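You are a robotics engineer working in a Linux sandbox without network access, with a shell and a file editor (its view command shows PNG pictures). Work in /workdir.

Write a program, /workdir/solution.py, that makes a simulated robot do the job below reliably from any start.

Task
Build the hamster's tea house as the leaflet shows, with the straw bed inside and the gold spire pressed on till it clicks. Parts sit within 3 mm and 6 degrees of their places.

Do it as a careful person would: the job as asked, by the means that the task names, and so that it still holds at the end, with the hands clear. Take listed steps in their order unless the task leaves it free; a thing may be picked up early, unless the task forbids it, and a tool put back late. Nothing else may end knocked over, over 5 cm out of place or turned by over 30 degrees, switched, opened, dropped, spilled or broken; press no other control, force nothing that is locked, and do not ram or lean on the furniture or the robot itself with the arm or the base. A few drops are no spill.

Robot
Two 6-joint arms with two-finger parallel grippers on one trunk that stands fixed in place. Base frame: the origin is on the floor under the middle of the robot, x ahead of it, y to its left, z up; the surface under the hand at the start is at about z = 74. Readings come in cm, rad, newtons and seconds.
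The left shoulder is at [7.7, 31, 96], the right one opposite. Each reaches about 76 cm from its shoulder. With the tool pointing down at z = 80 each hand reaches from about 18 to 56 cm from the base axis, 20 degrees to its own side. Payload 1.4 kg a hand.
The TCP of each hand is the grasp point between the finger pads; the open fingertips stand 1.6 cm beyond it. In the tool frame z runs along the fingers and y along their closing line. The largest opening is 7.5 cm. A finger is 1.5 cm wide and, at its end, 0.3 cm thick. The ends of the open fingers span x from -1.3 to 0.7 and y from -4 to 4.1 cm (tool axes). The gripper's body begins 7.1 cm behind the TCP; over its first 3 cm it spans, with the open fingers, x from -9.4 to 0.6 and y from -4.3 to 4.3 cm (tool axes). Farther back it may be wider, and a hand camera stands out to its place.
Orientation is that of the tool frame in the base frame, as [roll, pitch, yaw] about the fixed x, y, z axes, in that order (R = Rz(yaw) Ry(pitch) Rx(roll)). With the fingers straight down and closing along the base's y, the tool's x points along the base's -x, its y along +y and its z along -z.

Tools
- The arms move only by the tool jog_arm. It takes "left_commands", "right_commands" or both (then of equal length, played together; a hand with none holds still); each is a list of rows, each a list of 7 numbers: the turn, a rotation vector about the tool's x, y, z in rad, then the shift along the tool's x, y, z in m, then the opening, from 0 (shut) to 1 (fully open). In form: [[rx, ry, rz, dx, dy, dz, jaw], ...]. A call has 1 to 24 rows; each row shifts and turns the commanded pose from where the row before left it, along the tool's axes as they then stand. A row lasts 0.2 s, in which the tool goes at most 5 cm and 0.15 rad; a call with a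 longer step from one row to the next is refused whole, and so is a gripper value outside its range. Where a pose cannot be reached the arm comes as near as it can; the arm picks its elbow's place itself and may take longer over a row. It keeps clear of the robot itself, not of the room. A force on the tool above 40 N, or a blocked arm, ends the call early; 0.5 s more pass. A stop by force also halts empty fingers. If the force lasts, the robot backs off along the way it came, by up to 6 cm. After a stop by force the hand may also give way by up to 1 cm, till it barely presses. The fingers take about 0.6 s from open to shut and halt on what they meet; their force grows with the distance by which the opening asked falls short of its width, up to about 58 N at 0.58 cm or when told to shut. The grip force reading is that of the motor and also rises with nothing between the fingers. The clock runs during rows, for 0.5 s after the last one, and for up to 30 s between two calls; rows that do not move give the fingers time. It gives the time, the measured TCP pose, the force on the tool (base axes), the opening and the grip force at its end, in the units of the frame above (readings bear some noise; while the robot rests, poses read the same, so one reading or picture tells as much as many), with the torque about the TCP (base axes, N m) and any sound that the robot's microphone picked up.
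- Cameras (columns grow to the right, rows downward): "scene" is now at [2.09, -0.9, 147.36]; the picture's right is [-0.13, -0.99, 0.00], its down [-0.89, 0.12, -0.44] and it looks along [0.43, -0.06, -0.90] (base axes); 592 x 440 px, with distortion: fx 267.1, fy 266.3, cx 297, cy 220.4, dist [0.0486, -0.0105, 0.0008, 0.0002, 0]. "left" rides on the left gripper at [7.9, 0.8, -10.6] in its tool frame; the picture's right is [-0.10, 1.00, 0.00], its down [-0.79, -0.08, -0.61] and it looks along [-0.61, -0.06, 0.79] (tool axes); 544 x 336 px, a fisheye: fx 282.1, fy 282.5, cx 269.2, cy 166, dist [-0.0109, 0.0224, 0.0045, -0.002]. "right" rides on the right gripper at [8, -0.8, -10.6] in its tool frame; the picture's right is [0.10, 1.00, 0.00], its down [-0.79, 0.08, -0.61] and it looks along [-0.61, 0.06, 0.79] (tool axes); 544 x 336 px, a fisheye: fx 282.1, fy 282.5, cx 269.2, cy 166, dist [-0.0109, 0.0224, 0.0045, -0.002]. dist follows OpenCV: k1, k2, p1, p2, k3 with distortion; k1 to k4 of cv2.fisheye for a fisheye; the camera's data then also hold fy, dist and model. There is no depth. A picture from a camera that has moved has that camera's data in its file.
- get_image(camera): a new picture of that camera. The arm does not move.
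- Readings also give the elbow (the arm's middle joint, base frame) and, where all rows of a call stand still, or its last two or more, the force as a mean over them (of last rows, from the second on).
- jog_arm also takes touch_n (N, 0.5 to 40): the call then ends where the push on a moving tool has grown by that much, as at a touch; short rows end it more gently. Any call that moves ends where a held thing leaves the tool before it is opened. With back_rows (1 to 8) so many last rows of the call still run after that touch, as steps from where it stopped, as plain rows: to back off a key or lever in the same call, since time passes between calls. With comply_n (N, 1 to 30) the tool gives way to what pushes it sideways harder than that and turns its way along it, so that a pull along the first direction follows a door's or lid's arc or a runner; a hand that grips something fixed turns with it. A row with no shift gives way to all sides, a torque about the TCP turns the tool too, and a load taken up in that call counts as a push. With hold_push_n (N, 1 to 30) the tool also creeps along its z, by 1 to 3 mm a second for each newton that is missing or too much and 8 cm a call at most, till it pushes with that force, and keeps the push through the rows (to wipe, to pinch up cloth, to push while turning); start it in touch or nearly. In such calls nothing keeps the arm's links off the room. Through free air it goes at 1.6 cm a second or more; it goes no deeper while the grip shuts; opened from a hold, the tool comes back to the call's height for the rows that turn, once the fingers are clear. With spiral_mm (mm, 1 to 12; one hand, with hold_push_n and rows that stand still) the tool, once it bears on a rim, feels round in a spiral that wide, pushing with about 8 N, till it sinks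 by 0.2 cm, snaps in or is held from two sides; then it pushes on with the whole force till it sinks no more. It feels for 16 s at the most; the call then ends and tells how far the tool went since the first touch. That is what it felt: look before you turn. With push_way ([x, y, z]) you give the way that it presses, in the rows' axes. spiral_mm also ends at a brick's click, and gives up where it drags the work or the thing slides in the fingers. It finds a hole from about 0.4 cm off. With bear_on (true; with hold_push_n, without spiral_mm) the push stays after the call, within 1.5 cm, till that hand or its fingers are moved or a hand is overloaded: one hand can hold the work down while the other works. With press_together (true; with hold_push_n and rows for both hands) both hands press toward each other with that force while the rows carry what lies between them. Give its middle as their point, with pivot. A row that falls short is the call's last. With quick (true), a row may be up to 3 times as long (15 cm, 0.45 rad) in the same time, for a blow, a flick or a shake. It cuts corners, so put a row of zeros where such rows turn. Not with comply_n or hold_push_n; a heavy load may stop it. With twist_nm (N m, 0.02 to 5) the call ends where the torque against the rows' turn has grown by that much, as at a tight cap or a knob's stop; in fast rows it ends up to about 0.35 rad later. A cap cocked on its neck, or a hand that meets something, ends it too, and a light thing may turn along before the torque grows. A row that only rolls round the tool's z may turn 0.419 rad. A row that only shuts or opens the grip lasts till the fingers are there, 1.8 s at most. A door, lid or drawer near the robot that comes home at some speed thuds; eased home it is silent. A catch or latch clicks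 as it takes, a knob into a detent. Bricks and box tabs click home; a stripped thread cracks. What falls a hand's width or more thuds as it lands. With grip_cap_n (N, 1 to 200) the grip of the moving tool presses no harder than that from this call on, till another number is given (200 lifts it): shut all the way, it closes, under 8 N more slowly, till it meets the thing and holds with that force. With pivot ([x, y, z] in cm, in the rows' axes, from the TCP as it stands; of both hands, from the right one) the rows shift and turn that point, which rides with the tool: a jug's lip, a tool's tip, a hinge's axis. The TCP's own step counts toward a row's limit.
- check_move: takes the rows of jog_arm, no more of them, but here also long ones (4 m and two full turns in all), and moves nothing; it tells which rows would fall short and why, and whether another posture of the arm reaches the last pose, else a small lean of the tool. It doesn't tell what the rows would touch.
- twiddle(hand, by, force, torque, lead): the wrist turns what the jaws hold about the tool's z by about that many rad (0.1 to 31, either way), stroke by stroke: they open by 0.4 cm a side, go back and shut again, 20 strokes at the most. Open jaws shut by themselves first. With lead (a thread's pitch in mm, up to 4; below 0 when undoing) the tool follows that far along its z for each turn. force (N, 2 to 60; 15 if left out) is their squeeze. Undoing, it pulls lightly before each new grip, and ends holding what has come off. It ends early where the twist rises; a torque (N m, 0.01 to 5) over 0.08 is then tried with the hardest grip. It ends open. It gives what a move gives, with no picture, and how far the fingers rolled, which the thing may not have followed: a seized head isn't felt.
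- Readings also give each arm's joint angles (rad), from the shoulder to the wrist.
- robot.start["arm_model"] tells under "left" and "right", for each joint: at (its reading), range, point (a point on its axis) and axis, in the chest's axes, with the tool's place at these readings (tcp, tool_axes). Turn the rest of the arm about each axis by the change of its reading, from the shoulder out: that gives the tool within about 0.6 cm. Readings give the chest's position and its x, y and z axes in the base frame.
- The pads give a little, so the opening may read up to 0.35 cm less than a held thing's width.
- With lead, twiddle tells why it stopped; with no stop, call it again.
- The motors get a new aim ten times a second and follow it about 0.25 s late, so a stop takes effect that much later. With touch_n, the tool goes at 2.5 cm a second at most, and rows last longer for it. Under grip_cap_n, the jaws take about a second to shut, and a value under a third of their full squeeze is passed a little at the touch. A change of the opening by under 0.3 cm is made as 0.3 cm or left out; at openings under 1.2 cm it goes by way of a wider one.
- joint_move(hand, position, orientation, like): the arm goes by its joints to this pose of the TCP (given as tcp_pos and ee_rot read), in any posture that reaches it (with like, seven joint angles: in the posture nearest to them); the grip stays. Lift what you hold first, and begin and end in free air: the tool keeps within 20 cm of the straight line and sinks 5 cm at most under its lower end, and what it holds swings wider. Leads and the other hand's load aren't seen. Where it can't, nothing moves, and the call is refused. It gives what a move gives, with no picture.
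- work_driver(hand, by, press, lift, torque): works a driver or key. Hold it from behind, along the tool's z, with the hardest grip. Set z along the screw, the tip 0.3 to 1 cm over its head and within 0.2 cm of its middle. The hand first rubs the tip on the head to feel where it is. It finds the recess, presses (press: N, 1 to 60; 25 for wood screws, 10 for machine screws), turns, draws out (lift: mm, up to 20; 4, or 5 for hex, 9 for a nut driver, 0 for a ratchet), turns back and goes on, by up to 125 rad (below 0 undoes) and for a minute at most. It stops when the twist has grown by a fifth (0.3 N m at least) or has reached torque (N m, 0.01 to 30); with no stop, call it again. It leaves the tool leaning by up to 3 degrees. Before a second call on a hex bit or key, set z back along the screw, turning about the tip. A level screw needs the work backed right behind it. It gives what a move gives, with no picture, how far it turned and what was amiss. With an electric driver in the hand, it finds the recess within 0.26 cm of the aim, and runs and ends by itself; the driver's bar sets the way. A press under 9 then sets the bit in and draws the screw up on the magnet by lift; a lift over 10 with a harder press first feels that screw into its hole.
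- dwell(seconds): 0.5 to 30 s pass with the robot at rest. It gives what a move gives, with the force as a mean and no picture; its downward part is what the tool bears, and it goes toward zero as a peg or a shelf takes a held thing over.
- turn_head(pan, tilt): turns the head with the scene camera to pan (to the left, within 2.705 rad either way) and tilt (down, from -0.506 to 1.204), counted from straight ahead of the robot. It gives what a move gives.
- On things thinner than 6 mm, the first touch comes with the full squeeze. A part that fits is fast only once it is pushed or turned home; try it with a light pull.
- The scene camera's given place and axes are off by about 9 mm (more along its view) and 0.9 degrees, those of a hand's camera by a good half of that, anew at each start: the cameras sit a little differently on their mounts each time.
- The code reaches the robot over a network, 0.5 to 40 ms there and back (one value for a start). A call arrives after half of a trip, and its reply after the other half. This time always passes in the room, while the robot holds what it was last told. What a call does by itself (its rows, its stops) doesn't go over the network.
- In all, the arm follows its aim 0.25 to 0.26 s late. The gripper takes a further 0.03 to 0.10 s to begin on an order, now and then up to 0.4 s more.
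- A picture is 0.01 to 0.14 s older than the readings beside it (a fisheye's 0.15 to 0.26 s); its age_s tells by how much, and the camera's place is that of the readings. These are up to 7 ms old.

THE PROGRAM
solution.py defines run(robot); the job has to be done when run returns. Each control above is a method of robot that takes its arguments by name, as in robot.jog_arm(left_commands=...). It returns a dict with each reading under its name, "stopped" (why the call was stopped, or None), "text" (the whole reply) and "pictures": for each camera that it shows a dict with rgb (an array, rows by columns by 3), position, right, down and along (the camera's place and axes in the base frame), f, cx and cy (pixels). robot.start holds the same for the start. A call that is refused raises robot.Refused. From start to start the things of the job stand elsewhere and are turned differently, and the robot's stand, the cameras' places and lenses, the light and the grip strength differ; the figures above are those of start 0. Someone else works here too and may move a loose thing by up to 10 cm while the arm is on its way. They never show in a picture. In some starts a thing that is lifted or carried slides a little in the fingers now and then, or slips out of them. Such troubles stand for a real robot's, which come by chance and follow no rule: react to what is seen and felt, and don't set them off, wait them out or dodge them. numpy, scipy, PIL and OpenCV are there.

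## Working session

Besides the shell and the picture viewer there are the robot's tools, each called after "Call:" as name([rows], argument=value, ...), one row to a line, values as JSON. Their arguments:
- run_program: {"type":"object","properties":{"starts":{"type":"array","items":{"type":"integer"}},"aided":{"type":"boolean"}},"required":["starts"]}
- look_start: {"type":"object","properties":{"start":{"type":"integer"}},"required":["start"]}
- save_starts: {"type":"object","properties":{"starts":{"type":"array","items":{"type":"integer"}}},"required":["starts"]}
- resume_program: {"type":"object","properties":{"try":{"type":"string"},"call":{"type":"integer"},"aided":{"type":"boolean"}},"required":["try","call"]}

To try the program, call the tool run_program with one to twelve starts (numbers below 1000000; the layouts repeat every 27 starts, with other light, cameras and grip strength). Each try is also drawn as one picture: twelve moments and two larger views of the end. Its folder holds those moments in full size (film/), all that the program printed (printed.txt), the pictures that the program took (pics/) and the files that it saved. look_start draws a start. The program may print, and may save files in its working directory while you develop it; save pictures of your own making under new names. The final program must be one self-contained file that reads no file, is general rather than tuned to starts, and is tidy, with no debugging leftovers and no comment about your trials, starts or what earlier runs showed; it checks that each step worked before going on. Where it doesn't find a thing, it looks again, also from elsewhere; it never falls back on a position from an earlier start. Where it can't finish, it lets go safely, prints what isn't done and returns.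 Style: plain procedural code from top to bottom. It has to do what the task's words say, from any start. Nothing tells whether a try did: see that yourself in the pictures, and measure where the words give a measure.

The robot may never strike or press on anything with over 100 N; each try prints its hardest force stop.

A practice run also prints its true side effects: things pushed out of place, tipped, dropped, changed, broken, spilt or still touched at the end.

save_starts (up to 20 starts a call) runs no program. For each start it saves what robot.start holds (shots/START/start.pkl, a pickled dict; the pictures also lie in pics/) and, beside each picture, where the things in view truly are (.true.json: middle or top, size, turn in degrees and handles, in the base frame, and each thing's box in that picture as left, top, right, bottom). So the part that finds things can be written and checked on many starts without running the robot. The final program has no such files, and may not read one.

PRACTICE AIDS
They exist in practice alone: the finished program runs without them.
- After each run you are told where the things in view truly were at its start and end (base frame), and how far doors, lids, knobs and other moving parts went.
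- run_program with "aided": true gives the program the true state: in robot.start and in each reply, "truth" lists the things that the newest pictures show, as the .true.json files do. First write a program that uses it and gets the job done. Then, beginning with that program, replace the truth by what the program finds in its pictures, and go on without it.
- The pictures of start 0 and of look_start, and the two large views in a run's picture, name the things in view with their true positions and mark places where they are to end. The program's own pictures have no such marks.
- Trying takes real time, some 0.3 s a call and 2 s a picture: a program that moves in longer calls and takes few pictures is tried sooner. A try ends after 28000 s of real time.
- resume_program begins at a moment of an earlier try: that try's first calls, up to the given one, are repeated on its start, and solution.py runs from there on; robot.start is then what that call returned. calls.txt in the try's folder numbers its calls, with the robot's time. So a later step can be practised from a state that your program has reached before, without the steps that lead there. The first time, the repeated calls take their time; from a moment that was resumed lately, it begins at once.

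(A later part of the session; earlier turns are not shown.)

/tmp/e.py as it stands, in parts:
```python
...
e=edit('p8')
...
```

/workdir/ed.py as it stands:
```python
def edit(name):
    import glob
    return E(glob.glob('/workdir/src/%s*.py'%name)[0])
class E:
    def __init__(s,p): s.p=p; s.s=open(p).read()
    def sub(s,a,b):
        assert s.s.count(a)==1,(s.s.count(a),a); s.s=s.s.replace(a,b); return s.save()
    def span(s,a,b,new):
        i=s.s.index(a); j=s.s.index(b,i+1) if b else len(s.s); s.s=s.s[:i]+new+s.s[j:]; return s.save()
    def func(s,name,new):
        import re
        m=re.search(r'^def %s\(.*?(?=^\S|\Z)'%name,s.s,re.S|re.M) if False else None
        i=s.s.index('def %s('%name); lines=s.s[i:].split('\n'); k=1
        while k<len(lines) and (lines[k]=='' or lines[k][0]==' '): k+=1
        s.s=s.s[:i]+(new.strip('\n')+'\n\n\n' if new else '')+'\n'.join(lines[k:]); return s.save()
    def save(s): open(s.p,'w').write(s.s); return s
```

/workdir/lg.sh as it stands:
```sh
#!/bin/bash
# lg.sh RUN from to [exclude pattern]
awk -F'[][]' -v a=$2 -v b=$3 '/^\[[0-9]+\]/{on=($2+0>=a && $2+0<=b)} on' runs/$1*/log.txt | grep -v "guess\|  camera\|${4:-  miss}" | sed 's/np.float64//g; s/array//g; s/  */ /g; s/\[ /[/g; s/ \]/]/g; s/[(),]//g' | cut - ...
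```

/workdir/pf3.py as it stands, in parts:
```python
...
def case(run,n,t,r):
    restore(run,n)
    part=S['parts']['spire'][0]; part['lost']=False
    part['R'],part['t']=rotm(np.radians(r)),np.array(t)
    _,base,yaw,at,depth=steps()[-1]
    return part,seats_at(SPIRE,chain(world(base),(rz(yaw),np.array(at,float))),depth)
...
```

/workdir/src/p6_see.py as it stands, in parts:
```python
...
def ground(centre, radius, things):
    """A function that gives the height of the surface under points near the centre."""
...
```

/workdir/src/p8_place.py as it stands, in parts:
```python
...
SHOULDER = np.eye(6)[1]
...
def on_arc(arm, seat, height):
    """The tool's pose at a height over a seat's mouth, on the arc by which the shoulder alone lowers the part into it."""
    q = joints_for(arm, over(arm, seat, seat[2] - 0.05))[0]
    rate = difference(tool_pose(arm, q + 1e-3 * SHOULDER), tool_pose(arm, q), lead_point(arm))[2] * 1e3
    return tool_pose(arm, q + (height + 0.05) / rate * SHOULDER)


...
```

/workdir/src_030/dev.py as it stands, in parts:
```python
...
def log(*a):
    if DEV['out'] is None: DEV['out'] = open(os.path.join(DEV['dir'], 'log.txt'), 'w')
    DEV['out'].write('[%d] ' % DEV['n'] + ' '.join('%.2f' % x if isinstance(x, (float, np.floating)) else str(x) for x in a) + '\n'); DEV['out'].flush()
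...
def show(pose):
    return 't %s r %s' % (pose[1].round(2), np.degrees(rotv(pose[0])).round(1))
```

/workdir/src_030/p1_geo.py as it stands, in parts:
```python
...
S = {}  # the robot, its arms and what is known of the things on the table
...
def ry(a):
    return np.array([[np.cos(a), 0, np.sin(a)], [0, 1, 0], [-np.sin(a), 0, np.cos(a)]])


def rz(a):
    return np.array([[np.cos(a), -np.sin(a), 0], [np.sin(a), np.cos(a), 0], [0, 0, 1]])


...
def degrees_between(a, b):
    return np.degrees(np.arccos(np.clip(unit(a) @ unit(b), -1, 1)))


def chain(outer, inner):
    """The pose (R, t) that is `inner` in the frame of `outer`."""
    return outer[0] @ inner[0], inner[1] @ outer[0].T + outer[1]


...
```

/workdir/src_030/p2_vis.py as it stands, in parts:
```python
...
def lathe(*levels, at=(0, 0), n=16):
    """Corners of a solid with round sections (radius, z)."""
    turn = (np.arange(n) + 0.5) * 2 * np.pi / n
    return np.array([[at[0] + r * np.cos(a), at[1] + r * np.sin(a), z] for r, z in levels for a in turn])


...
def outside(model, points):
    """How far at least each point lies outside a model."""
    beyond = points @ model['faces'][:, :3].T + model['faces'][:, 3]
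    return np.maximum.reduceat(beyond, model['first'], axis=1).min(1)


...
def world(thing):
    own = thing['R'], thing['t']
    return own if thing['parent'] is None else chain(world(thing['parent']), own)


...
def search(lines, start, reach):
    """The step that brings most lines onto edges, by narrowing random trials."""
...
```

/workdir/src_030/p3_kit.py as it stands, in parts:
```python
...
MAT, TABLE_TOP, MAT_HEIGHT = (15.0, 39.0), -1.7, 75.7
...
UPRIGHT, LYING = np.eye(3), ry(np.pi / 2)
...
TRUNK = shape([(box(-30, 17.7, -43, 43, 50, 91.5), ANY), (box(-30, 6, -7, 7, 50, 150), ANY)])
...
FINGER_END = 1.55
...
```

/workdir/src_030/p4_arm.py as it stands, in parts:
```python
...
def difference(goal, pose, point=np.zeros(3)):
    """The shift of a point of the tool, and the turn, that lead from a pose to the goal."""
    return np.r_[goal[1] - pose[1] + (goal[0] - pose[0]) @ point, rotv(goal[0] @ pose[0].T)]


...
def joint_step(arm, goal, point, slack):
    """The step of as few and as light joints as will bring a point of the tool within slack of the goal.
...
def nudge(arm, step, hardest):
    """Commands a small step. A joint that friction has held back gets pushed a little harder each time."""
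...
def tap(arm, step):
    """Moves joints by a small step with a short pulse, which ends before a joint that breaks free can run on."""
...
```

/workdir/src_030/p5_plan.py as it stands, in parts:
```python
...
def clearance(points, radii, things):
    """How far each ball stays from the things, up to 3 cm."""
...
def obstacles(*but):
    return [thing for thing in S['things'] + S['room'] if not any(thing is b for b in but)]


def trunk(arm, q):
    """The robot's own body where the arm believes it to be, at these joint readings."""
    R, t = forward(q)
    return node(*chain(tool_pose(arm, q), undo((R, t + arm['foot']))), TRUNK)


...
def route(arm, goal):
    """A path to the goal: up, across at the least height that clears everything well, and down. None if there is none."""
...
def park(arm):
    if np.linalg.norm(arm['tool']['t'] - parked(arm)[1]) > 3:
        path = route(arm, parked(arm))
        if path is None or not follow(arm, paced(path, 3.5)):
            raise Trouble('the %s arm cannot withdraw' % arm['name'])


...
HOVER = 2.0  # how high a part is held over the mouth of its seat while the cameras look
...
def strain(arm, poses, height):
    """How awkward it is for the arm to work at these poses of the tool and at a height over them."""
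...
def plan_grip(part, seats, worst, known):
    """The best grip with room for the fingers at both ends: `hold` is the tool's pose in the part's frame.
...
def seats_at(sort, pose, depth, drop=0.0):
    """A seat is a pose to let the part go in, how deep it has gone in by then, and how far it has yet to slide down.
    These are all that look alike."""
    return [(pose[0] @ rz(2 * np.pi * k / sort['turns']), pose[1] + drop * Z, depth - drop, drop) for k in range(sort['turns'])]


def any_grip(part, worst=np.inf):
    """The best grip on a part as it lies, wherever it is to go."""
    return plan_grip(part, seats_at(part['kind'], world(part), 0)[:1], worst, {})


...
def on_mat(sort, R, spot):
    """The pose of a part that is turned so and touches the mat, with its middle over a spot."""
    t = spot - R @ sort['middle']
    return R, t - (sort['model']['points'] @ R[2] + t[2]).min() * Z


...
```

```bash
cd /workdir && ./lg.sh 030_start16 643 765 'miss \|widen\|follow\|guess' 170 | cut -c1-170; python3 zp.py 030_start16 railings:1 50 4 4 667 703 727 763
```

```text
[643] watch t [-30.54 2.54 23.76] r [19.2 146. -5.7]
[648] look ['right' 0.67 [-0.18 -0.07 -0.28 -0.62 0.18 0.1] 'left' 0.8 [0.06 0.03 -0.09 0.26 0.03 0.18]]
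[648] part railing 0.87 [-0.03 -0.01 -0.23 0.47 0.44 -0.51] t [-6.79 -4.75 3.72] r [-0.7 -1.2 1.8]
[648] line up False 0 [0.24 -0.11 -2.07 1.11 0.77 -1.77]
[654] look ['right' 0.63 [0.1  -0.06 0.02 0.01 0.09 -0.01] 'left' 0.79 [-0.  -0.02 -0.  -0.07 0.03 -0.04]]
[654] part railing 0.95 [0. 0. -0.02 0.06 -0.26 -0.01] t [-6.45 -4.84 1.75] r [1. -0.7 -0.3]
[654] line up False 1 [-0.09 -0.03 -0.1 -0.53 0.21 0.32]
[654] lower 1.55 [-0.25 -0.16 -1.55 -0.95 0.69 0.32] F [1.0 0.3 0.7]
[655] lower 1.45 [-0.17 -0.04 -1.45 -0.85 0.47 0.32] F [3.8 3.2 0.7]
[656] lower 1.32 [-0.05 0.03 -1.32 -0.92 0.2 0.42] F [2.9 2.3 -0.2]
[657] lower 1.26 [-0.08 -0.04 -1.26 -0.97 0.2 0.36] F [1.1 1.4 0.3]
[658] lower 1.25 [0. -0.07 -1.25 -0.97 0.2 0.3] F [0.0 -0.5 0.8]
[659] lower 1.26 [0.02 -0.1 -1.26 -0.97 0.2 0.3] F [1.8 1.3 0.2]
[660] lower 1.25 [0.02 -0.1 -1.25 -0.97 0.2 0.3] F [-1.1 0.6 -0.1]
[661] lower 1.23 [0.06 -0.15 -1.23 -0.97 0.2 0.19] F [3.6 1.7 1.6]
[662] lower 1.22 [0.04 -0.13 -1.22 -0.97 0.31 0.22] F [1.2 0.4 -0.1]
[663] lower 1.23 [0.05 -0.14 -1.23 -0.97 0.31 0.22] F [0.2 -0.6 0.8]
[667] look ['right' 0.61 [0.05 -0.04 0.01 -0.02 -0.  -0.08] 'left' 0.78 [0.  -0.01 0.  0.01 0.01 -0.01]]
[667] part railing 0.89 [-0. 0. -0. -0.02 0.02 -0.02] t [-6.69 -4.91 1.45] r [0.9 -0.2 -0.2]
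[667] lowered 1.25 [-0.01 -0.09 -1.25 -0.87 0.24 0.21]
[672] look ['right' 0.66 [-0.06 0.03 -0.01 -0.05 0.  -0.] 'left' 0.8 [0.  -0.  -0.  0.  0.01 -0.01]]
[672] part railing 0.85 [0.04 -0. -0.04 -0.04 -1.04 -0.08] t [-6.77 -4.96 2.] r [1.6 0.2 -0.1]
[672] line up False 0 [0.22 0.1 -0.1 -1.13 -0.7 0.13]
[682] look ['right' 0.64 [0.02 -0.02 -0.01 -0.02 0.04 0.02] 'left' 0.79 [-0.  -0.  0.01 0.  -0.  -0.01]]
[682] part railing 0.84 [0.01 0. 0. 0.01 -0.54 0.03] t [-6.53 -4.95 1.84] r [1.3 -0.9 -0.]
[682] line up False 1 [-0.02 0.08 0.06 -0.91 0.38 0.04]
[682] lower 1.64 [-0.17 -0.05 -1.64 -1.33 0.86 0.04] F [-0.1 0.5 -0.1]
[683] lower 1.53 [-0.12 -0.01 -1.53 -1.16 0.74 0.07] F [-0.1 -0.5 -0.3]
[684] lower 1.52 [-0.13 0.03 -1.52 -1.17 0.63 -0.01] F [1.5 1.1 1.2]
[685] lower 1.10 [-0.03 0.13 -1.1 -0.96 0.18 0.11] F [-2.7 -0.7 0.4]
[686] lower 1.09 [-0.01 0.09 -1.09 -1.08 0.08 0.08] F [-2.7 -1.8 0.5]
[687] lower 1.04 [0.04 0.04 -1.04 -1.08 0.08 0.08] F [0.0 -0.6 0.0]
[688] lower 0.99 [0.08 0.02 -0.99 -0.97 0.07 -0.03] F [2.4 2.1 0.9]
[689] lower 0.95 [0.02 0.04 -0.95 -0.96 0.18 -0.] F [-1.2 -1.9 1.7]
[690] lower 0.84 [0.04 0.08 -0.84 -0.97 0.07 0.09] F [-3.3 -3.3 1.5]
[691] lower 0.58 [0.03 0.02 -0.58 -0.86 -0.05 0.06] F [-3.5 -2.5 2.1]
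[692] lower 0.29 [0.05 -0.01 -0.29 -0.86 -0.05 0.06] F [-2.7 -3.2 1.5]
[693] lower 0.19 [0.08 -0.04 -0.19 -0.81 -0.05 -0.05] F [-3.4 -3.7 3.5]
[694] lower 0.19 [0.04 0. -0.19 -0.69 0. 0.02] F [-2.1 -1.4 4.9]
[695] lower 0.18 [0.06 -0.02 -0.18 -0.81 -0.05 -0.05] F [-5.1 -3.7 4.9]
[696] lower 0.18 [0.07 -0.04 -0.18 -0.81 -0.05 -0.05] F [-5.0 -4.2 5.1]
[697] lower 0.18 [0.03 0. -0.18 -0.69 0.06 -0.03] F [-1.6 -1.6 6.2]
[698] lower 0.17 [0.05 -0.03 -0.17 -0.81 -0.05 -0.05] F [-5.7 -4.6 5.6]
[699] lower 0.17 [0.04 -0.03 -0.17 -0.81 -0.05 -0.05] F [-4.6 -3.6 5.7]
[703] look ['right' 0.61 [0.02 -0.05 -0.02 -0.06 -0.05 -0.01] 'left' 0.79 [-0.01 -0.01 0.01 0.01 0.01 -0.03]]
[703] part railing 0.74 [-0.01 0. 0.03 -0.07 -0.08 0.03] t [-6.69 -4.98 0.42] r [0.9 0.1 0.]
[703] lowered 0.22 [-0.01 -0.02 -0.22 -0.94 -0.07 -0.03]
[708] look ['right' 0.63 [-0.04 0.08 0.01 0.06 0.02 0.1] 'left' 0.8 [0.  -0.01 0.  0.  -0.  0.02]]
[708] part railing 0.88 [0.03 -0. -0.05 -0.08 -0.73 -0.01] t [-6.81 -5.11 1.96] r [1.5 0.3 0.1]
[708] line up False 0 [0.35 0.29 -0.31 -1.09 -0.81 -0.07]
[715] look ['right' 0.62 [-0.01 -0.  -0.04 -0.01 -0.01 0.03] 'left' 0.79 [0.  -0.01 0.  0.  0.01 -0.]]
[715] part railing 0.80 [0.01 0. -0.01 0.04 0.16 -0.01] t [-6.44 -4.74 1.62] r [0.2 -0.8 -0.]
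[715] line up False 1 [-0.02 -0.08 0.03 0.22 0.28 0.04]
[715] lower 1.42 [-0.18 -0.21 -1.42 -0.2 0.75 0.04] F [1.0 -0.4 1.5]
[716] lower 1.34 [-0.18 -0.16 -1.34 -0.2 0.7 0.03] F [-0.9 -0.6 -0.4]
[717] lower 1.27 [-0.17 -0.13 -1.27 -0.09 0.69 0.14] F [2.0 3.2 1.5]
[718] lower 1.29 [-0.14 -0.21 -1.29 -0.09 0.69 0.03] F [1.2 1.7 0.7]
[719] lower 1.29 [-0.11 -0.23 -1.29 -0.09 0.69 -0.09] F [4.7 2.6 1.2]
[720] lower 1.29 [-0.14 -0.2 -1.29 -0.09 0.69 0.03] F [-0.5 -0.8 0.8]
[721] lower 1.29 [-0.17 -0.16 -1.29 -0.09 0.69 0.03] F [0.2 0.2 0.1]
[722] lower 1.28 [-0.17 -0.12 -1.28 -0.09 0.69 0.14] F [-1.4 -1.3 1.0]
[723] lower 1.27 [-0.19 -0.12 -1.27 -0.09 0.69 0.14] F [-3.9 -3.4 0.5]
[727] look ['right' 0.6 [-0.01 0.05 0.02 0.04 0.01 0.09] 'left' 0.78 [-0.01 -0.  0.01 0.  0.01 -0.01]]
[727] part railing 0.76 [-0.01 0. 0.01 0.03 -0. -0.] t [-6.46 -4.76 1.51] r [0.1 -0.7 -0.1]
[727] lowered 1.31 [-0.24 -0.24 -1.31 -0.13 0.71 0.06]
[732] look ['right' 0.63 [-0.02 -0.04 -0.01 -0.06 -0.02 -0.09] 'left' 0.79 [-0. 0. 0. -0. 0. -0.]]
[732] part railing 0.85 [0.01 0. 0.07 -0.04 0.22 -0.04] t [-6.58 -4.88 1.98] r [-0.5 -0.2 0.]
[732] line up False 0 [-0.05 -0.04 -0.02 0.94 -0.3 -0.01]
[737] look ['right' 0.62 [0.1  -0.1  0.01 0.02 0.03 -0.11] 'left' 0.79 [-0.  0.  0.  0.  0.  -0.01]]
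[737] part railing 0.87 [-0.02 0. -0.02 0.02 -0.4 -0.] t [-6.55 -4.94 1.88] r [0.7 -0.2 -0.3]
[737] line up False 1 [-0.08 0.03 0.07 -0.27 -0.27 0.32]
[744] look ['right' 0.63 [-0.05 0.06 -0.01 0.03 0.03 0.09] 'left' 0.8 [-0. -0. 0. 0. 0. -0.]]
[744] part railing 0.84 [-0. -0. 0.01 -0. 0.07 -0.02] t [-6.65 -4.81 1.88] r [1. 0.1 -0.2]
[744] line up False 2 [0.01 -0.1 0.07 -0.53 -0.56 0.2]
[749] look ['right' 0.63 [-0.07 0.08 0.02 0.  -0.06 0.07] 'left' 0.8 [-0.  -0.  0.  0.  0.01 -0.]]
[749] part railing 0.88 [0. -0. -0.01 0.01 -0.08 -0.01] t [-6.72 -4.9 1.91] r [0.9 0.2 -0.2]
[749] line up False 3 [0.08 -0.02 0.05 -0.45 -0.71 0.19]
[749] lower 1.71 [-0.07 -0.15 -1.71 -0.87 -0.24 0.19] F [-1.9 -1.5 -0.8]
[750] lower 1.50 [0.01 -0.1 -1.5 -0.66 -0.42 0.27] F [-1.7 -0.5 -0.4]
[751] lower 1.38 [0.06 -0.1 -1.38 -0.61 -0.53 0.25] F [-0.2 -1.2 -0.2]
[752] lower 1.20 [0.07 -0.03 -1.2 -0.26 -0.44 0.16] F [0.0 0.3 -0.5]
[753] lower 1.15 [0.07 -0.05 -1.15 -0.26 -0.44 0.16] F [0.7 -0.3 -0.6]
[754] lower 1.15 [0.06 -0.03 -1.15 -0.26 -0.44 0.16] F [1.2 1.4 -0.3]
[755] lower 1.15 [0.1 -0.08 -1.15 -0.26 -0.44 0.16] F [1.4 0.6 0.0]
[756] lower 1.13 [0.11 -0.09 -1.13 -0.26 -0.44 0.05] F [0.8 1.4 -1.1]
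[757] lower 1.10 [0.1 -0.11 -1.1 -0.25 -0.33 0.07] F [0.0 0.0 0.0]
[758] lower 1.08 [0.07 -0.09 -1.08 -0.25 -0.33 0.07] F [0.7 -0.1 -0.2]
[759] lower 1.09 [0.09 -0.1 -1.09 -0.25 -0.33 0.07] F [1.1 1.7 0.3]
[763] look ['right' 0.61 [0.14 -0.12 -0.01 0.01 0.03 -0.17] 'left' 0.79 [-0.  0.  0.  -0.  -0.  -0.01]]
[763] part railing 0.84 [0.01 0. 0.06 0.03 0.24 0.] t [-6.76 -5.06 1.22] r [0. 0.3 -0.3]
[763] lowered 1.02 [0.06 0.06 -1.02 -0.03 -0.33 0.26]
```

View /workdir/v/a.png

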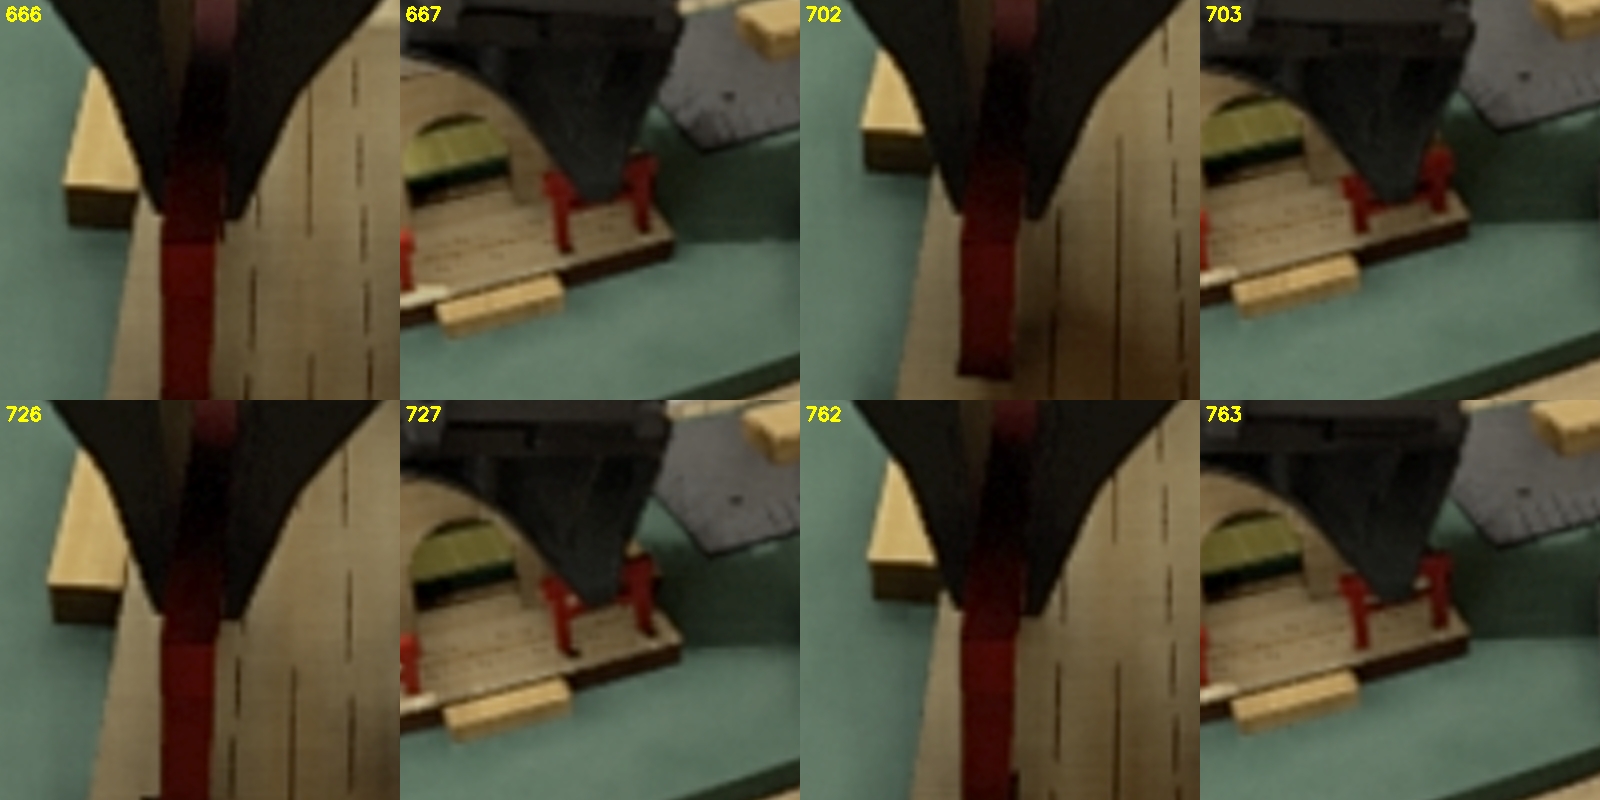

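```bash
cd /workdir && cat > lw.py <<'E'
import sys,re,glob
import numpy as np
MOUTH=dict(bed=.3,post=1,railing=1,wide=1,storey=1.7,pointed=.8,spire=.9)
for d in sorted(sum([glob.glob('runs/%s*'%r) for r in sys.argv[1:]],[])):
    cur=[];name=''
    for l in open(d+'/log.txt'):
        m=re.search(r'===== step (\d+) (\w+)',l)
        if m: name=m[2]; k=m[1]
        m=re.search(r'plan \w+ .* \((\S+), (\S+)\)$',l)
        if m: mouth=float(m[1])
        m=re.search(r'  lower (\S+) \[(.*?)\] F \[(.*?)\]',l)
        if m: cur.append([float(m[1]),*map(float,m[2].split()),*map(float,m[3].split(','))])
        if 'line up' in l: cur=[]
        m=re.search(r'^\[(\d+)\] lowered (\S+) \[(.*?)\]',l)
        if m and cur:
            h=float(m[2]); c=np.array(cur); e=np.array(m[3].split(),float)
            if h>max(.18,.1*mouth) and not(name=='spire' and h<.78):
                print(d[5:],m[1],name,'mouth',mouth,'h %.2f (%.2f)'%(h-mouth,c[-1,0]-mouth),'n',len(c),'Fz',c[-3:,9].round(1),'err',c[-1,1:3],e[[0,1,3,4,5]])
            cur=[]
E
python3 lw.py 030 029
```

```text
029_start14 305 post mouth 1.0 h -0.80 (-1.00) n 12 Fz [0.9 0.8 1.4] err [ 0.15 -0.02] [-0.02  0.04 -0.53 -0.12 -0.35]
029_start14 856 wide mouth 1.0 h -0.06 (0.02) n 16 Fz [-0.3  0.   0.3] err [-0.16  0.02] [-0.17  0.05 -0.08  1.03 -0.06]
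029_start14 901 wide mouth 1.0 h -0.14 (-0.21) n 11 Fz [-0.1  0.2  0.5] err [-0.06 -0.1 ] [ 0.07 -0.16 -1.03 -0.39 -0.22]
029_start15 890 railing mouth 1.0 h 0.19 (0.37) n 8 Fz [0.5 1.9 1.5] err [-0.23 -0.08] [-0.18 -0.06 -0.31  0.31 -0.03]
029_start20 697 wall mouth 1.0 h 0.12 (0.10) n 8 Fz [1.5 0.9 2. ] err [0.01 0.15] [-0.06 -0.   -0.82 -0.12 -0.29]
029_start23 245 post mouth 1.0 h 0.03 (0.18) n 17 Fz [2.6 2.1 0.9] err [-0.12  0.1 ] [-0.2   0.03 -0.01  0.25 -0.03]
029_start23 351 post mouth 1.0 h -0.07 (-0.18) n 17 Fz [0.5 0.  1.8] err [ 0.13 -0.04] [-0.05 -0.12 -0.65 -0.69 -0.  ]
029_start26 383 wall mouth 5.2 h -0.05 (0.33) n 7 Fz [0.1 0.6 0.2] err [-0.01  0.  ] [ 0.05 -0.05  0.1  -0.32 -0.17]
029_start26 1252 spire mouth 0.9 h 0.42 (0.59) n 7 Fz [ 1.2 -0.1 -0.7] err [-0.02 -0.03] [ 0.09  0.02  1.52 -0.01  0.57]
029_start62 733 railing mouth 1.0 h -0.75 (-0.67) n 25 Fz [5.8 5.3 6.9] err [ 0.04 -0.03] [-0.03 -0.01  0.32 -0.36  0.  ]
029_start90 775 wall mouth 1.0 h 0.13 (0.08) n 12 Fz [-0.5  1.9  0.6] err [-0.07  0.04] [-0.11  0.09  0.88 -0.05 -0.1 ]
030_start16 584 railing mouth 1.0 h 0.17 (0.15) n 9 Fz [0.6 1.3 0.8] err [-0.11 -0.17] [-0.11 -0.15 -0.22  0.12 -0.06]
030_start16 667 railing mouth 1.0 h 0.25 (0.23) n 10 Fz [ 1.6 -0.1  0.8] err [ 0.05 -0.14] [-0.01 -0.09 -0.87  0.24  0.21]
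030_start16 703 railing mouth 1.0 h -0.78 (-0.83) n 18 Fz [6.2 5.6 5.7] err [ 0.04 -0.03] [-0.01 -0.02 -0.94 -0.07 -0.03]
030_start16 727 railing mouth 1.0 h 0.31 (0.27) n 9 Fz [0.1 1.  0.5] err [-0.19 -0.12] [-0.24 -0.24 -0.13  0.71  0.06]
030_start16 763 railing mouth 1.0 h 0.02 (0.09) n 11 Fz [ 0.  -0.2  0.3] err [ 0.09 -0.1 ] [ 0.06  0.06 -0.03 -0.33  0.26]
030_start16 788 railing mouth 1.0 h 0.03 (0.02) n 11 Fz [0.4 0.9 1.4] err [ 0.   -0.02] [ 0.04 -0.14  0.11 -0.16  0.15]
030_start16 819 railing mouth 1.0 h 0.03 (0.04) n 13 Fz [0.9 0.4 1. ] err [-0.06 -0.09] [-0.07 -0.    0.19 -0.49  0.01]
030_start16 842 railing mouth 1.0 h 0.04 (0.02) n 10 Fz [-0.5  1.1  2.5] err [ 0.02 -0.14] [-0.   -0.09  0.08 -0.13  0.14]
030_start16 867 railing mouth 1.0 h 0.02 (0.02) n 12 Fz [1.3 1.4 2. ] err [ 0.04 -0.06] [-0.12  0.04  0.22  0.32  0.07]
030_start16 900 railing mouth 1.0 h 0.26 (0.27) n 9 Fz [-0.2  0.7  1.7] err [-0.   -0.13] [-0.1  -0.05  0.26  0.77 -0.09]
030_start16 941 railing mouth 1.0 h -0.80 (-0.87) n 27 Fz [7.  7.3 7.4] err [0.04 0.  ] [ 0.05 -0.    0.38 -0.95  0.11]
030_start16 971 railing mouth 1.0 h 0.03 (0.04) n 12 Fz [2.8 1.3 0.6] err [-0.01  0.04] [-0.14 -0.01  0.82  0.53  0.04]
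030_start22 191 post mouth 1.0 h -0.13 (-0.12) n 10 Fz [0.6 0.5 1.1] err [0.07 0.03] [ 0.04  0.01  0.08 -0.36 -0.02]
030_start26 521 wall mouth 1.0 h 0.11 (0.10) n 10 Fz [0.5 1.4 0.5] err [ 0.01 -0.01] [-0.02 -0.    0.23  0.11 -0.16]
030_start26 545 wall mouth 1.0 h 0.11 (0.09) n 12 Fz [ 0.8 -0.5  1.4] err [-0.08  0.08] [-0.08 -0.    0.08 -0.18 -0.13]
030_start26 576 wall mouth 1.0 h 0.09 (0.10) n 12 Fz [ 0.4  1.3 -0.6] err [0.07 0.06] [-0.09 -0.04  0.15 -0.49  0.04]
030_start26 1045 spire mouth 0.9 h 0.51 (0.51) n 7 Fz [ 0.9 -0.3  0.5] err [-0.09 -0.02] [-0.08 -0.03  0.05  0.62 -0.12]
030_start54 611 railing mouth 1.0 h 0.11 (0.14) n 12 Fz [0.1 2.2 2.5] err [-0.18 -0.1 ] [-0.17 -0.08 -0.04  0.16 -0.12]
030_start54 1326 spire mouth 0.9 h -0.06 (-0.07) n 13 Fz [1.9 0.5 1.2] err [0.14 0.06] [ 0.16  0.07  0.27 -0.77 -0.17]
030_start58 574 railing mouth 1.0 h 0.17 (0.16) n 10 Fz [2.1 2.  1.1] err [-0.16  0.06] [-0.12 -0.01 -0.63 -0.05  0.04]
030_start58 660 railing mouth 1.0 h 0.18 (0.13) n 13 Fz [ 1.2  0.6 -0.5] err [-0.07 -0.14] [-0.06 -0.13 -0.49 -0.28 -0.39]
030_start58 700 railing mouth 1.0 h -0.72 (-0.83) n 21 Fz [5.  4.5 5.5] err [-0.    0.02] [-0.05 -0.    0.13  0.08 -0.15]
030_start58 728 railing mouth 1.0 h 0.04 (0.00) n 13 Fz [0.8 1.3 1.7] err [-0.13  0.02] [-0.08 -0.12  1.29 -0.35 -0.13]
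030_start62 193 post mouth 1.0 h -0.01 (-0.01) n 12 Fz [-0.8  0.8 -0.2] err [-0.23  0.32] [-0.24  0.28 -0.42 -0.17  0.25]
030_start62 269 post mouth 1.0 h 0.08 (0.03) n 12 Fz [-1.3  0.5 -0.7] err [-0.08 -0.04] [-0.14  0.02 -0.28  0.18  0.03]
030_start73 339 post mouth 1.0 h -0.02 (-0.06) n 12 Fz [0.5 0.6 1.4] err [-0.13  0.17] [-0.17  0.12 -0.47  0.82  0.04]
030_start78 336 wall mouth 1.0 h 0.14 (0.12) n 10 Fz [0.4 1.4 0.4] err [-0.06  0.12] [-0.1   0.05 -0.3  -0.15 -0.12]
030_start78 682 railing mouth 1.0 h 0.08 (0.11) n 12 Fz [2.5 1.8 1.9] err [-0.13 -0.09] [-0.14 -0.12 -0.23 -0.02  0.07]
030_start78 708 railing mouth 1.0 h 0.09 (0.08) n 14 Fz [0.9 0.6 1.5] err [-0.11 -0.09] [-0.19 -0.02 -0.68 -0.2  -0.02]
030_start78 734 railing mouth 1.0 h 0.14 (0.16) n 12 Fz [ 1.6 -0.2  0.4] err [ 0.01 -0.05] [-0.21 -0.03  0.69 -0.24  0.13]
030_start87 273 post mouth 1.0 h -0.13 (-0.14) n 11 Fz [-0.1 -1.  -0.3] err [ 0.04 -0.03] [ 0.05  0.03 -0.25  0.59 -0.13]
030_start87 383 post mouth 1.0 h -0.20 (-0.20) n 8 Fz [ 0.4 -0.1 -0.3] err [ 0. -0.] [ 0.02  0.   -0.04 -0.23  0.13]
030_start87 750 railing mouth 1.0 h -0.01 (0.05) n 12 Fz [0.9 1.6 1.5] err [-0.12 -0.03] [-0.1   0.08  0.16  0.17 -0.25]
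030_start87 773 railing mouth 1.0 h 0.07 (0.08) n 9 Fz [1.2 0.3 1.4] err [-0.15 -0.02] [-0.13 -0.07 -0.31  0.46  0.15]
030_start87 795 railing mouth 1.0 h 0.10 (0.15) n 10 Fz [0.3 1.6 2.4] err [ 0.   -0.11] [-0.13 -0.09  0.27  0.46  0.12]
```

```bash
cd /workdir && ./lg.sh 030_start78 262 345 'miss \|widen\|guess\|lower ' 210 | cut -c1-210 | head -60; grep "plan \|find spire\|TROUBLE\|gap \|hemmed\|grasp miss" runs/030_start73/log.txt | head -32 | cut -c1-200
```

```text
[262] watch t [-24.62 -7.52 23.98] r [-38.3 143.1 11.2]
[263] right follow 21 dq [6. -9. 2. -2. 10. 0.] t [-24.86 -7.46 24.01]
[267] look ['left' 0.86 [0.1  0.19 -0.24 0.41 -0.37 0.05] 'right' 0.62 [-0.08 -0.18 -0.22 -1.61 -0.15 0.2]]
[267] part post 0.69 [-0.01 -0. -0.05 -0.77 -0.19 0.31] t [-2.65 5.76 4.08] r [0.9 -0.5 -89.4]
[267] line up False 0 [0.08 -0.54 -1.43 -0.74 0.48 -0.57]
[268] left follow 2 dq [-0. 3. 2. -4. 3. 1.] t [-2.56 5.32 8.14]
[271] look ['left' 0.83 [-0.04 -0.05 -0.01 -0.01 -0.06 -0.05] 'right' 0.61 [-0.04 0.03 -0.01 -0.08 -0.06 -0.05]]
[271] part post 0.68 [0.01 0. -0.01 -0.07 0.06 0.05] t [-2.54 5.26 2.77] r [0.2 -0.8 -90.]
[271] line up False 1 [-0.03 -0.02 -0.12 -0.19 0.2 0.01]
[282] look ['left' 0.8 [-0.04 -0.05 0.03 -0.01 0.01 -0.12] 'right' 0.6 [-0.02 0.01 -0.01 -0.03 -0.03 -0.04]]
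[282] part post 0.67 [0.02 0. -0.03 0.09 -0.23 -0.01] t [-2.71 5.4 1.21] r [0.1 0.5 -90.]
[282] lowered 0.01 [0.01 0. -0.01 -0.39 -0.3 -0.01]
[285] left follow 6 dq [-1. 3. -3. 3. 1. -0.] t [-2.68 5.32 10.52]
[288] look ['left' 0.85 [0.06 0.05 -0.03 -0.01 0.02 0.1] 'right' 0.62 [-0.02 0.  -0.01 -0.02 -0.01 -0.02]]
[288] part post 0.79 [-0.01 -0.02 -0.02 -0.13 -0.11 0.01] t [-2.71 5.38 1.18] r [-0. -0.2 -90.]
[288] placed 0.79 [0.01 0.02 0.02 0.13 0.11 -0.01]
[288] ===== step 5 wall robot t 384.90 real 451.12 cpu 44.32
[288] plan right 1.22 open 2.56 lean 15.00 t [-8.2 22.41 6.54] r [-119.3 119.3 15.7] to t [1.5 -5.4 3.2] r [-0. -0. -90.] 5.2 2
[289] TROUBLE there is no free way for the right hand
[289] plan right 3.22 open 2.56 lean 15.00 t [-8.2 22.41 6.54] r [-119.3 119.3 15.7] to t [1.5 -5.4 3.2] r [-0. -0. -90.] 5.2 2
[290] TROUBLE there is no free way for the right hand
[290] plan right 5.22 open 2.56 lean 15.00 t [-8.2 22.41 6.54] r [-119.3 119.3 15.7] to t [1.5 -5.4 3.2] r [-0. -0. -90.] 5.2 2
[291] TROUBLE there is no free way for the right hand
[291] plan right 5.71 open 2.56 lean 45.00 t [-8.2 24.2 6.45] r [-100.8 100.8 41.8] to t [1.5 -5.4 3.2] r [-0. -0. -90.] 5.2 2
[292] TROUBLE there is no free way for the right hand
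[292] plan left 3.93 open 2.56 lean 15.00 t [-8.2 22.59 6.54] r [119.3 119.3 -15.7] to t [-8.2 22.5 0.] r [0. 0. 0.] 1.0 0.0
[294] left follow 12 dq [-6. 5. -4. 4. 2. 11.] t [-8.35 22.5 10.49]
[297] look ['left' 0.83 [-0.13 -0.12 -0.02 -0.16 0.29 0.1]]
[297] part wall 0.88 [0.01 0.03 -0. 0.11 -0.15 0.02] t [-8.19 22.53 -0.] r [0.1 -0.1 0.]
[298] left follow 3 dq [-2. 9. -2. 0. 2. -0.] t [-8.26 22.63 8.13]
[300] look ['left' 0.81 [-0.01 0.03 -0.  -0.01 -0.  -0.03]]
[300] part wall 0.82 [-0. -0.02 -0. 0.22 0.03 0.07] t [-8.19 22.51 -0.] r [0.3 -0.1 0.1]
[301] left follow 2 dq [-1. 5. -0. 0. 0. 3.] t [-8.29 22.58 6.82]
[308] gap 0.33 force 32.10
[309] left follow 8 dq [-1. -6. -9. 3. -2. -1.] t [-7.9 22.32 10.5]
[310] left follow 4 dq [0. 11. -4. 3. 2. 4.] t [-8.24 22.66 9.42]
[311] watch t [-18.04 5.42 19.77] r [-75.1 130.1 22.]
[312] right follow 16 dq [8. 12. 1. -4. -10. -10.] t [-18.12 5.52 19.44]
[317] look ['left' 0.82 [-0.02 -0.04 0.  -0.01 -0.02 -0.06] 'right' 0.72 [0.04 -0.07 -0.07 -0.3  -0.15 0.08]]
[317] part wall 0.86 [0.04 -0. -0. -0.01 -0.1 0.16] t [-8.33 22.61 2.77] r [0.4 0.5 0.1]
[317] line up False 0 [0.42 -0.32 -1.32 -1. -1.33 -0.07]
[318] left follow 2 dq [-3. 6. 0. -1. 2. 3.] t [-8.09 22.41 8.24]
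[323] look ['left' 0.82 [0.05 0.05 -0.01 0.01 -0.05 0.08] 'right' 0.7 [0.  -0.01 -0.01 -0.02 -0.  -0.01]]
[323] part wall 0.86 [-0. 0. -0.02 0.06 0.13 -0.02] t [-7.82 22.26 1.61] r [-0.5 -0.9 0.1]
[323] line up False 1 [-0.09 0.03 -0.16 -0.15 0.03 -0.09]
[336] look ['left' 0.81 [0.01 0.03 -0.01 -0.05 0.06 0.1] 'right' 0.71 [0.01 -0.01 0.  -0.01 -0.01 -0.02]]
[336] part wall 0.90 [-0. 0. -0.02 -0.01 -0.01 -0.04] t [-8.1 22.45 1.14] r [0.3 0.2 0.1]
[336] lowered 1.14 [-0.1 0.05 -1.14 -0.3 -0.15 -0.12]
[337] left follow 3 dq [0. -5. -4. -2. -1. -1.] t [-7.9 22.31 8.96]
[341] look ['left' 0.82 [-0.01 -0.01 0.01 0.01 -0.05 -0.03] 'right' 0.72 [0.  -0.  -0.  0.01 -0.  0.]]
[341] part wall 0.82 [0.01 -0. 0.01 -0.09 0.09 0.07] t [-7.83 22.27 2.38] r [-0. -0.5 0.1]
[341] line up False 0 [-0.08 0.02 -0.79 -0.62 -0.41 -0.07]
[342] left follow 3 dq [-0. -0. -2. 1. 1. 2.] t [-7.98 22.39 8.3]
[345] look ['left' 0.82 [-0.03 -0.02 -0.01 0.02 0.05 -0.13] 'right' 0.72 [-0. -0. 0. -0. -0. 0.]]
[345] part wall 0.87 [-0. 0. -0. 0.01 -0.17 -0.02] t [-7.88 22.28 1.67] r [-0.6 -1.1 0.1]
[345] line up False 1 [-0.03 0.01 -0.08 -0.03 0.17 -0.08]
[10] find spire 0.00 t [  0.   0. -50.] r [0. 0. 0.]
[25] find spire 0.00 t [  0.   0. -50.] r [0. 0. 0.]
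[30] find spire 0.66 t [-15.91  -7.19  -0.64] r [-76.9  85.5  56.2]
[36] find spire 0.82 t [-15.97  -7.26  -0.64] r [-77.1  85.4  56.3]
[36] hemmed in spire True
[38] find spire 0.00 t [-15.97  -7.26  -0.64] r [-77.1  85.4  56.3]
[43] find spire 0.76 t [-15.96  -7.28  -0.64] r [-77.6  85.1  56.7]
[53] find spire 0.78 t [-15.95  -7.26  -0.64] r [-77.7  85.   56.8]
[53] plan right 0.03 open 0.70 lean 0.00 t [-15.89  -6.65   1.16] r [ 121.5 -132.8   -0. ] to t [-15.95  -7.26  -0.64] r [-77.7  85.   56.8] ()
[107] find spire 0.82 t [-16.47  -7.31  -0.64] r [-78.2  84.8  57.1]
[117] find spire 0.80 t [-16.46  -7.28  -0.65] r [-77.6  85.   56.8]
[117] plan right 6.68 open 1.95 lean 12.33 t [-16.4   -6.7    0.35] r [-115.   125.9   12.5] to t [-13.52 -24.     1.06] r [  0.  107.7   0. ] (0.0, 0.0)
[139] grasp miss [-0.15 -0.22 -1.33  0.    0.01  0.  ]
[140] gap 0.00 force 45.70
[140] TROUBLE the fingers have missed the spire
[153] find spire 0.80 t [-16.45  -7.28  -0.65] r [-77.8  84.8  56.9]
[153] plan right 12.01 open 1.95 lean 12.38 t [-16.4   -6.7    0.34] r [-115.2  125.6   12.5] to t [-10.92  10.92   1.06] r [-117.9   48.8   86.1] (0.0, 0.0)
[174] grasp miss [ 0.17  0.17 -0.02 -0.   -0.    0.  ]
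[175] gap 1.38 force 32.10
[197] find spire 0.86 t [-10.78  11.3    1.15] r [-117.1   48.9   85.7]
[209] find spire 0.65 t [-10.81  11.35   1.05] r [-117.7   49.    86. ]
[209] plan left 0.06 open 3.70 lean 10.19 t [-11.55  12.11   1.91] r [ 65.5 157.4  -5.8] to t [-10.92  10.92   1.06] r [-117.9   48.8   86.1] (0.0, 0.0)
[219] grasp miss [-0.03 -0.04 -0.04 -0.    0.   -0.  ]
[220] gap 1.40 force 30.80
[239] find spire 0.89 t [-10.88  10.96   1.04] r [-117.6   48.8   86.5]
[239] hemmed in pointed roof False
[239] hemmed in storey False
[239] plan right 2.18 open 7.50 lean 30.01 t [11.66 -5.79  2.21] r [  9.  149.8  -2.5] to t [1.5 0.  1.2] r [  0.   0. 180.] (0.3, 0)
[251] grasp miss [-0.07 -0.01  0.01  0.    0.    0.  ]
[252] gap 5.51 force 17.40
[290] plan left 3.17 open 4.00 lean 30.00 t [11.78 18.    6.44] r [  0. 150.   0.] to t [-2.7 -5.4  1.2] r [ -0.  -0. -90.] (1.0, 0.0)
[304] grasp miss [ 0.01 -0.07  0.06  0.01 -0.01 -0.  ]
```

```bash
cd /workdir && python3 - <<'E'
from ed import edit
e=edit('p5')
e.sub('''def grip_options(part, seats):''','''def scraping(arm, sort, poses, body):
    """A quick test of many holds: no end of cost where the camera or the palm would meet the mat, the table or the robot."""
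    corners = np.array([arm['eye']['t'] + [0.7, 0, -0.9], (-9.3, -2.6, -4.5), (-9.3, 2.6, -4.5)]) - (FINGER_END - sort['bites'][-1]) * Z
    points, radii = poses[1][:, None] + corners @ poses[0].transpose(0, 2, 1), np.array([2.3, 0.23, 0.23])
    floor = TABLE_TOP * ((np.abs(points[..., :2]) - MAT).max(2) > radii)
    free = (points[..., 2] - floor > radii).all(1) & (outside(TRUNK, (points[:, 0] - body['t']) @ body['R']) > 2)
    return np.where(free, 0, np.inf)


def grip_options(part, seats):''')
e.sub('''        first = strain(arm, poses, 4) + dislikes
''','''        body = trunk(arm, arm['q'])
        first = strain(arm, poses, 4) + scraping(arm, sort, poses, body) + dislikes
''')
e.sub('''        for seat in seats:
            poses_there = chain(seat, (turns[numbers], points[numbers]))
            costs = first[numbers] + strain(arm, poses_there, seat[2] + HOVER) + 0.8 * seat[3]
''','''        for seat in seats if len(numbers) else ():
            poses_there = chain(seat, (turns[numbers], points[numbers]))
            costs = first[numbers] + strain(arm, poses_there, seat[2] + HOVER) + scraping(arm, sort, poses_there, body) + 0.8 * seat[3]
''')
e.sub('''            options += [(cost, arm, number, seat) for cost, number in zip(costs, numbers) if cost < np.inf]
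    return sorted(options, key=lambda option: option[0])
''','''            options += [(costs[k], arm, numbers[k], seat) for k in np.flatnonzero(costs < np.inf)]
    return sorted(options, key=lambda option: option[0])


def least_cost(part, seats):
    return min((option[0] for option in grip_options(part, seats)), default=np.inf)
''')
e.sub("""        way = max((across, -across), key=lambda way: clearance(body + way + 2 * Z, 2 + 0 * body[:, 0], obstacles(part)).sum())
""","""        ways = [way for way in (across, -across) if t[2] < 0 or (np.abs(t + 4 * way)[:2] < MAT).all()] or [across]
        way = max(ways, key=lambda way: clearance(body + way + 2 * Z, 2 + 0 * body[:, 0], obstacles(part)).sum())
""")
e.func('stations','''
def remoteness(spot):
    """How far a spot lies from the handiest places on the mat, in front and to both sides of the house."""
    return abs(abs(spot[1]) - 14) + 0.5 * abs(spot[0] + 6)


def stations(part):
    """Where a part can be set down to be gripped anew: the pose that it then has, and the seats that lead to it."""
    sort, found = part['kind'], []
    others = [thing for thing in S['things'] if thing is not part and thing['parent'] is None]
    for R, t in sort['holders']:
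        if clearance(sort['skin'] + t, 0 * sort['skin'][:, 0], others[2:]).min() > 0.3:
            found.append(((R, t), seats_at(sort, (R, t), 1.0)))
    if found and world(part)[0][2, 2] > 0.9:
        return found
    under, disc = ground(np.zeros(3), 42, others), lathe(*[(r, 0) for r in np.linspace(0.3, sort['radius'] + 0.7, 8)], n=32)
    spots = [np.array([x, y, 0.0]) for x in np.arange(-12, 13, 4) for y in np.arange(-36, 37, 4)]
    spots = [spot for spot in spots if np.abs(under(np.clip(spot + disc, -42, 42))).max() < 0.1]
    for number, spot in enumerate(sorted(spots, key=remoteness)):
        for face, turns in sort['rests'][:2]:
            for yaw in np.arange(0, 2 * np.pi / turns - 0.01, np.pi / 4) if face is UPRIGHT or number < 8 or number % 4 == 0 else ():
                pose = on_mat(sort, rz(yaw) @ face, spot)
                seats = seats_at(sort, pose, 0)
                for tilt in (-sort['rocks'], sort['rocks']) if face is UPRIGHT and sort['rocks'] else ():
                    seats += [(*on_mat(sort, seat[0] @ ry(tilt), spot), 0, 0) for seat in seats[:sort['turns']]]
                found.append((pose, seats))
    return found
''')
e.func('plan_move','''
def plan_move(part, seats, stops, places):
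    """The first grip of the easiest way to one of the seats, with so many stops at most to grip the part anew.
    The stations are kept in `places`, each with the least that it can cost to go on from there with no stop."""
    known = {}
    best = plan_grip(part, seats, np.inf, known) if stops == 0 else plan_move(part, seats, stops - 1, places)
    if stops == 0 or (not any_grip(part) if best is None else best['cost'] < 6 or stops > 1):
        return best
    for pose, leading in [] if places else stations(part):
        there = dict(part, R=pose[0], t=pose[1], failures=[], **{'for': part})
        if np.abs(difference(pose, world(part))).max() > 0.3:
            places.append((there, leading, least_cost(there, seats)))
    ways = [(least_cost(part, leading) + (stops > 1 or onward) + 0.1 * remoteness(there['t']), there, leading)
            for there, leading, onward in places if (onward == np.inf) == (stops > 1)]
    for least, there, leading in sorted(ways, key=lambda way: way[0])[:40]:
        worst = np.inf if best is None else best['cost'] - 3
        first = plan_grip(part, leading, worst, known) if least < worst else None
        second = first and plan_move(there, seats, stops - 1, places)
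        if second and first['cost'] + second['cost'] + 0.1 * remoteness(there['t']) < worst:
            best = dict(first, cost=first['cost'] + second['cost'] + 0.1 * remoteness(there['t']) + 3)
            if stops > 1:
                break
    return best
''')
e.sub('''        path = route(arm, goal)
        if path is not None and other''','''        path = route(arm, goal)
        if path is None:
            park(arm)
            path = route(arm, goal)
        if path is not None and other''')
e=edit('p7')
e.sub("plan_move(part, seats, 1), home[1]","plan_move(part, seats, 1, []), home[1]").sub("plan_move(part, seats, 2) or","plan_move(part, seats, 2, []) or")
e=edit('p9')
e.sub("for _, seats in stations(part) for seat","for _, seats in stations(part)[:100] for seat")
e.sub("arrived = any(arm['bound'] is seat for seat in seats)","arrived = any(np.array_equal(arm['bound'][1], seat[1]) for seat in seats)")
e=edit('p8')
e.sub("    while stalled < 6:","    while stalled < 9:")
e.sub("""            tap(arm, joint_step(arm, on_arc(arm, seat, height - seat[2] - 0.14), point, (0.12, 0.05, 2, 2)))
""","""            step = joint_step(arm, on_arc(arm, seat, height - seat[2] - 0.14), point, (0.09, 0.05, 2, 2))
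            if stalled < 4:
                tap(arm, step)
            else:
                nudge(arm, step + 0.004 * SHOULDER, 2.0)
""")
e.sub("""by small taps till it has entered the seat and then with a light push.""","""by small taps till it has entered the seat or they fail, and then with a light push.""")
e.sub("height < max(0.18, 0.1 * seat[2])","height < np.interp(seat[2], (0.3, 1, 7), (0.18, 0.35, 0.7))")
e.sub("[np.zeros(3)] * 2 + list(lathe((0.1, 0), n=6)","[np.zeros(3)] * 2 + list(lathe((0.08, 0), n=6)")
E
cat > pf4.py <<'E'
from pf3 import *
for a in [('030_start78',1025,[-12.15,9.61,0.73],[90.3,52.8,-90.3]),('030_start78',1025,[-12.15,9.29,1.05],[106.4,61.7,-77.7]),('030_start78',1025,[-2.86,-26.62,1.05],[80.1,83.4,-58.6]),('030_start54',865,[20.97,-35.17,-0.64],[114.6,52.8,-83.7]),('030_start87',1051,[18.13,-24.85,-0.65],[-139.6,13.5,102.]),('029_start25',978,[-6.09,-11.22,0.73],[-85.7,57,85.7]),('029_start62',1093,[-6.09,-11.22,0.73],[-85.7,57,85.7])]:
    part,seats=case(*a)
    for x in S['arms']: x['barred']=[]
    for hop in range(3):
        t=time.time(); p=plan_move(part,seats,2,[])
        if p is None: print(a[0],'NONE',round(time.time()-t)); break
        print(a[0],hop,p['arm']['name'],round(p['cost'],1),'lean %.0f %.0f'%tuple(degrees_between(chain(x,p['hold'])[0][:,2],-Z) for x in (world(part),p['seat'])),show(p['seat']),'tilt %.0f'%degrees_between(p['seat'][0][:,2],Z),round(time.time()-t),'s',flush=True)
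        if p['seat'][2] or p['seat'][0][2,2]>0.9: break
        part['R'],part['t']=p['seat'][:2]
E
timeout 570 python3 pf4.py
```

```text
030_start78 0 right 16.0 lean 8 25 t [-2.92 14.92  1.06] r [-117.9   48.8   86.1] tilt 108 58 s
030_start78 1 right 11.9 lean 48 40 t [  4.   -32.55   0.25] r [-15.7  15.7  89. ] tilt 20 10 s
030_start78 0 right 17.6 lean 18 18 t [-2.92 14.92  1.06] r [-117.9   48.8   86.1] tilt 108 54 s
030_start78 1 right 11.9 lean 48 40 t [  4.   -32.55   0.25] r [-15.7  15.7  89. ] tilt 20 8 s
030_start78 0 right 16.7 lean 3 3 t [-4.   14.48  1.06] r [-82.1  82.1  60. ] tilt 108 16 s
030_start78 1 left 12.6 lean 48 40 t [-4.   32.55  0.25] r [ 15.7  15.7 -89. ] tilt 20 7 s
030_start54 0 right 10.3 lean 48 40 t [  4.   -32.55   0.25] r [-15.7  15.7  89. ] tilt 20 7 s
030_start87 0 right 26.6 lean 18 18 t [ -2.92 -14.92   1.06] r [117.9  48.8 -86.1] tilt 108 19 s
030_start87 1 right 20.2 lean 48 40 t [  4.   -32.55   0.25] r [-15.7  15.7  89. ] tilt 20 7 s
029_start25 0 right 15.0 lean 22 5 t [ -6.92 -13.08   1.06] r [-117.9   48.8   86.1] tilt 108 15 s
029_start25 1 right 9.4 lean 33 55 t [ -8.48 -15.73   0.25] r [  5.2  19.6 -29.7] tilt 20 9 s
029_start62 0 right 15.8 lean 15 3 t [-6.92 13.08  1.06] r [117.9  48.8 -86.1] tilt 108 17 s
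029_start62 1 left 9.2 lean 33 55 t [ -4.55 -16.     0.25] r [ 0.  20.1  0. ] tilt 20 12 s
```

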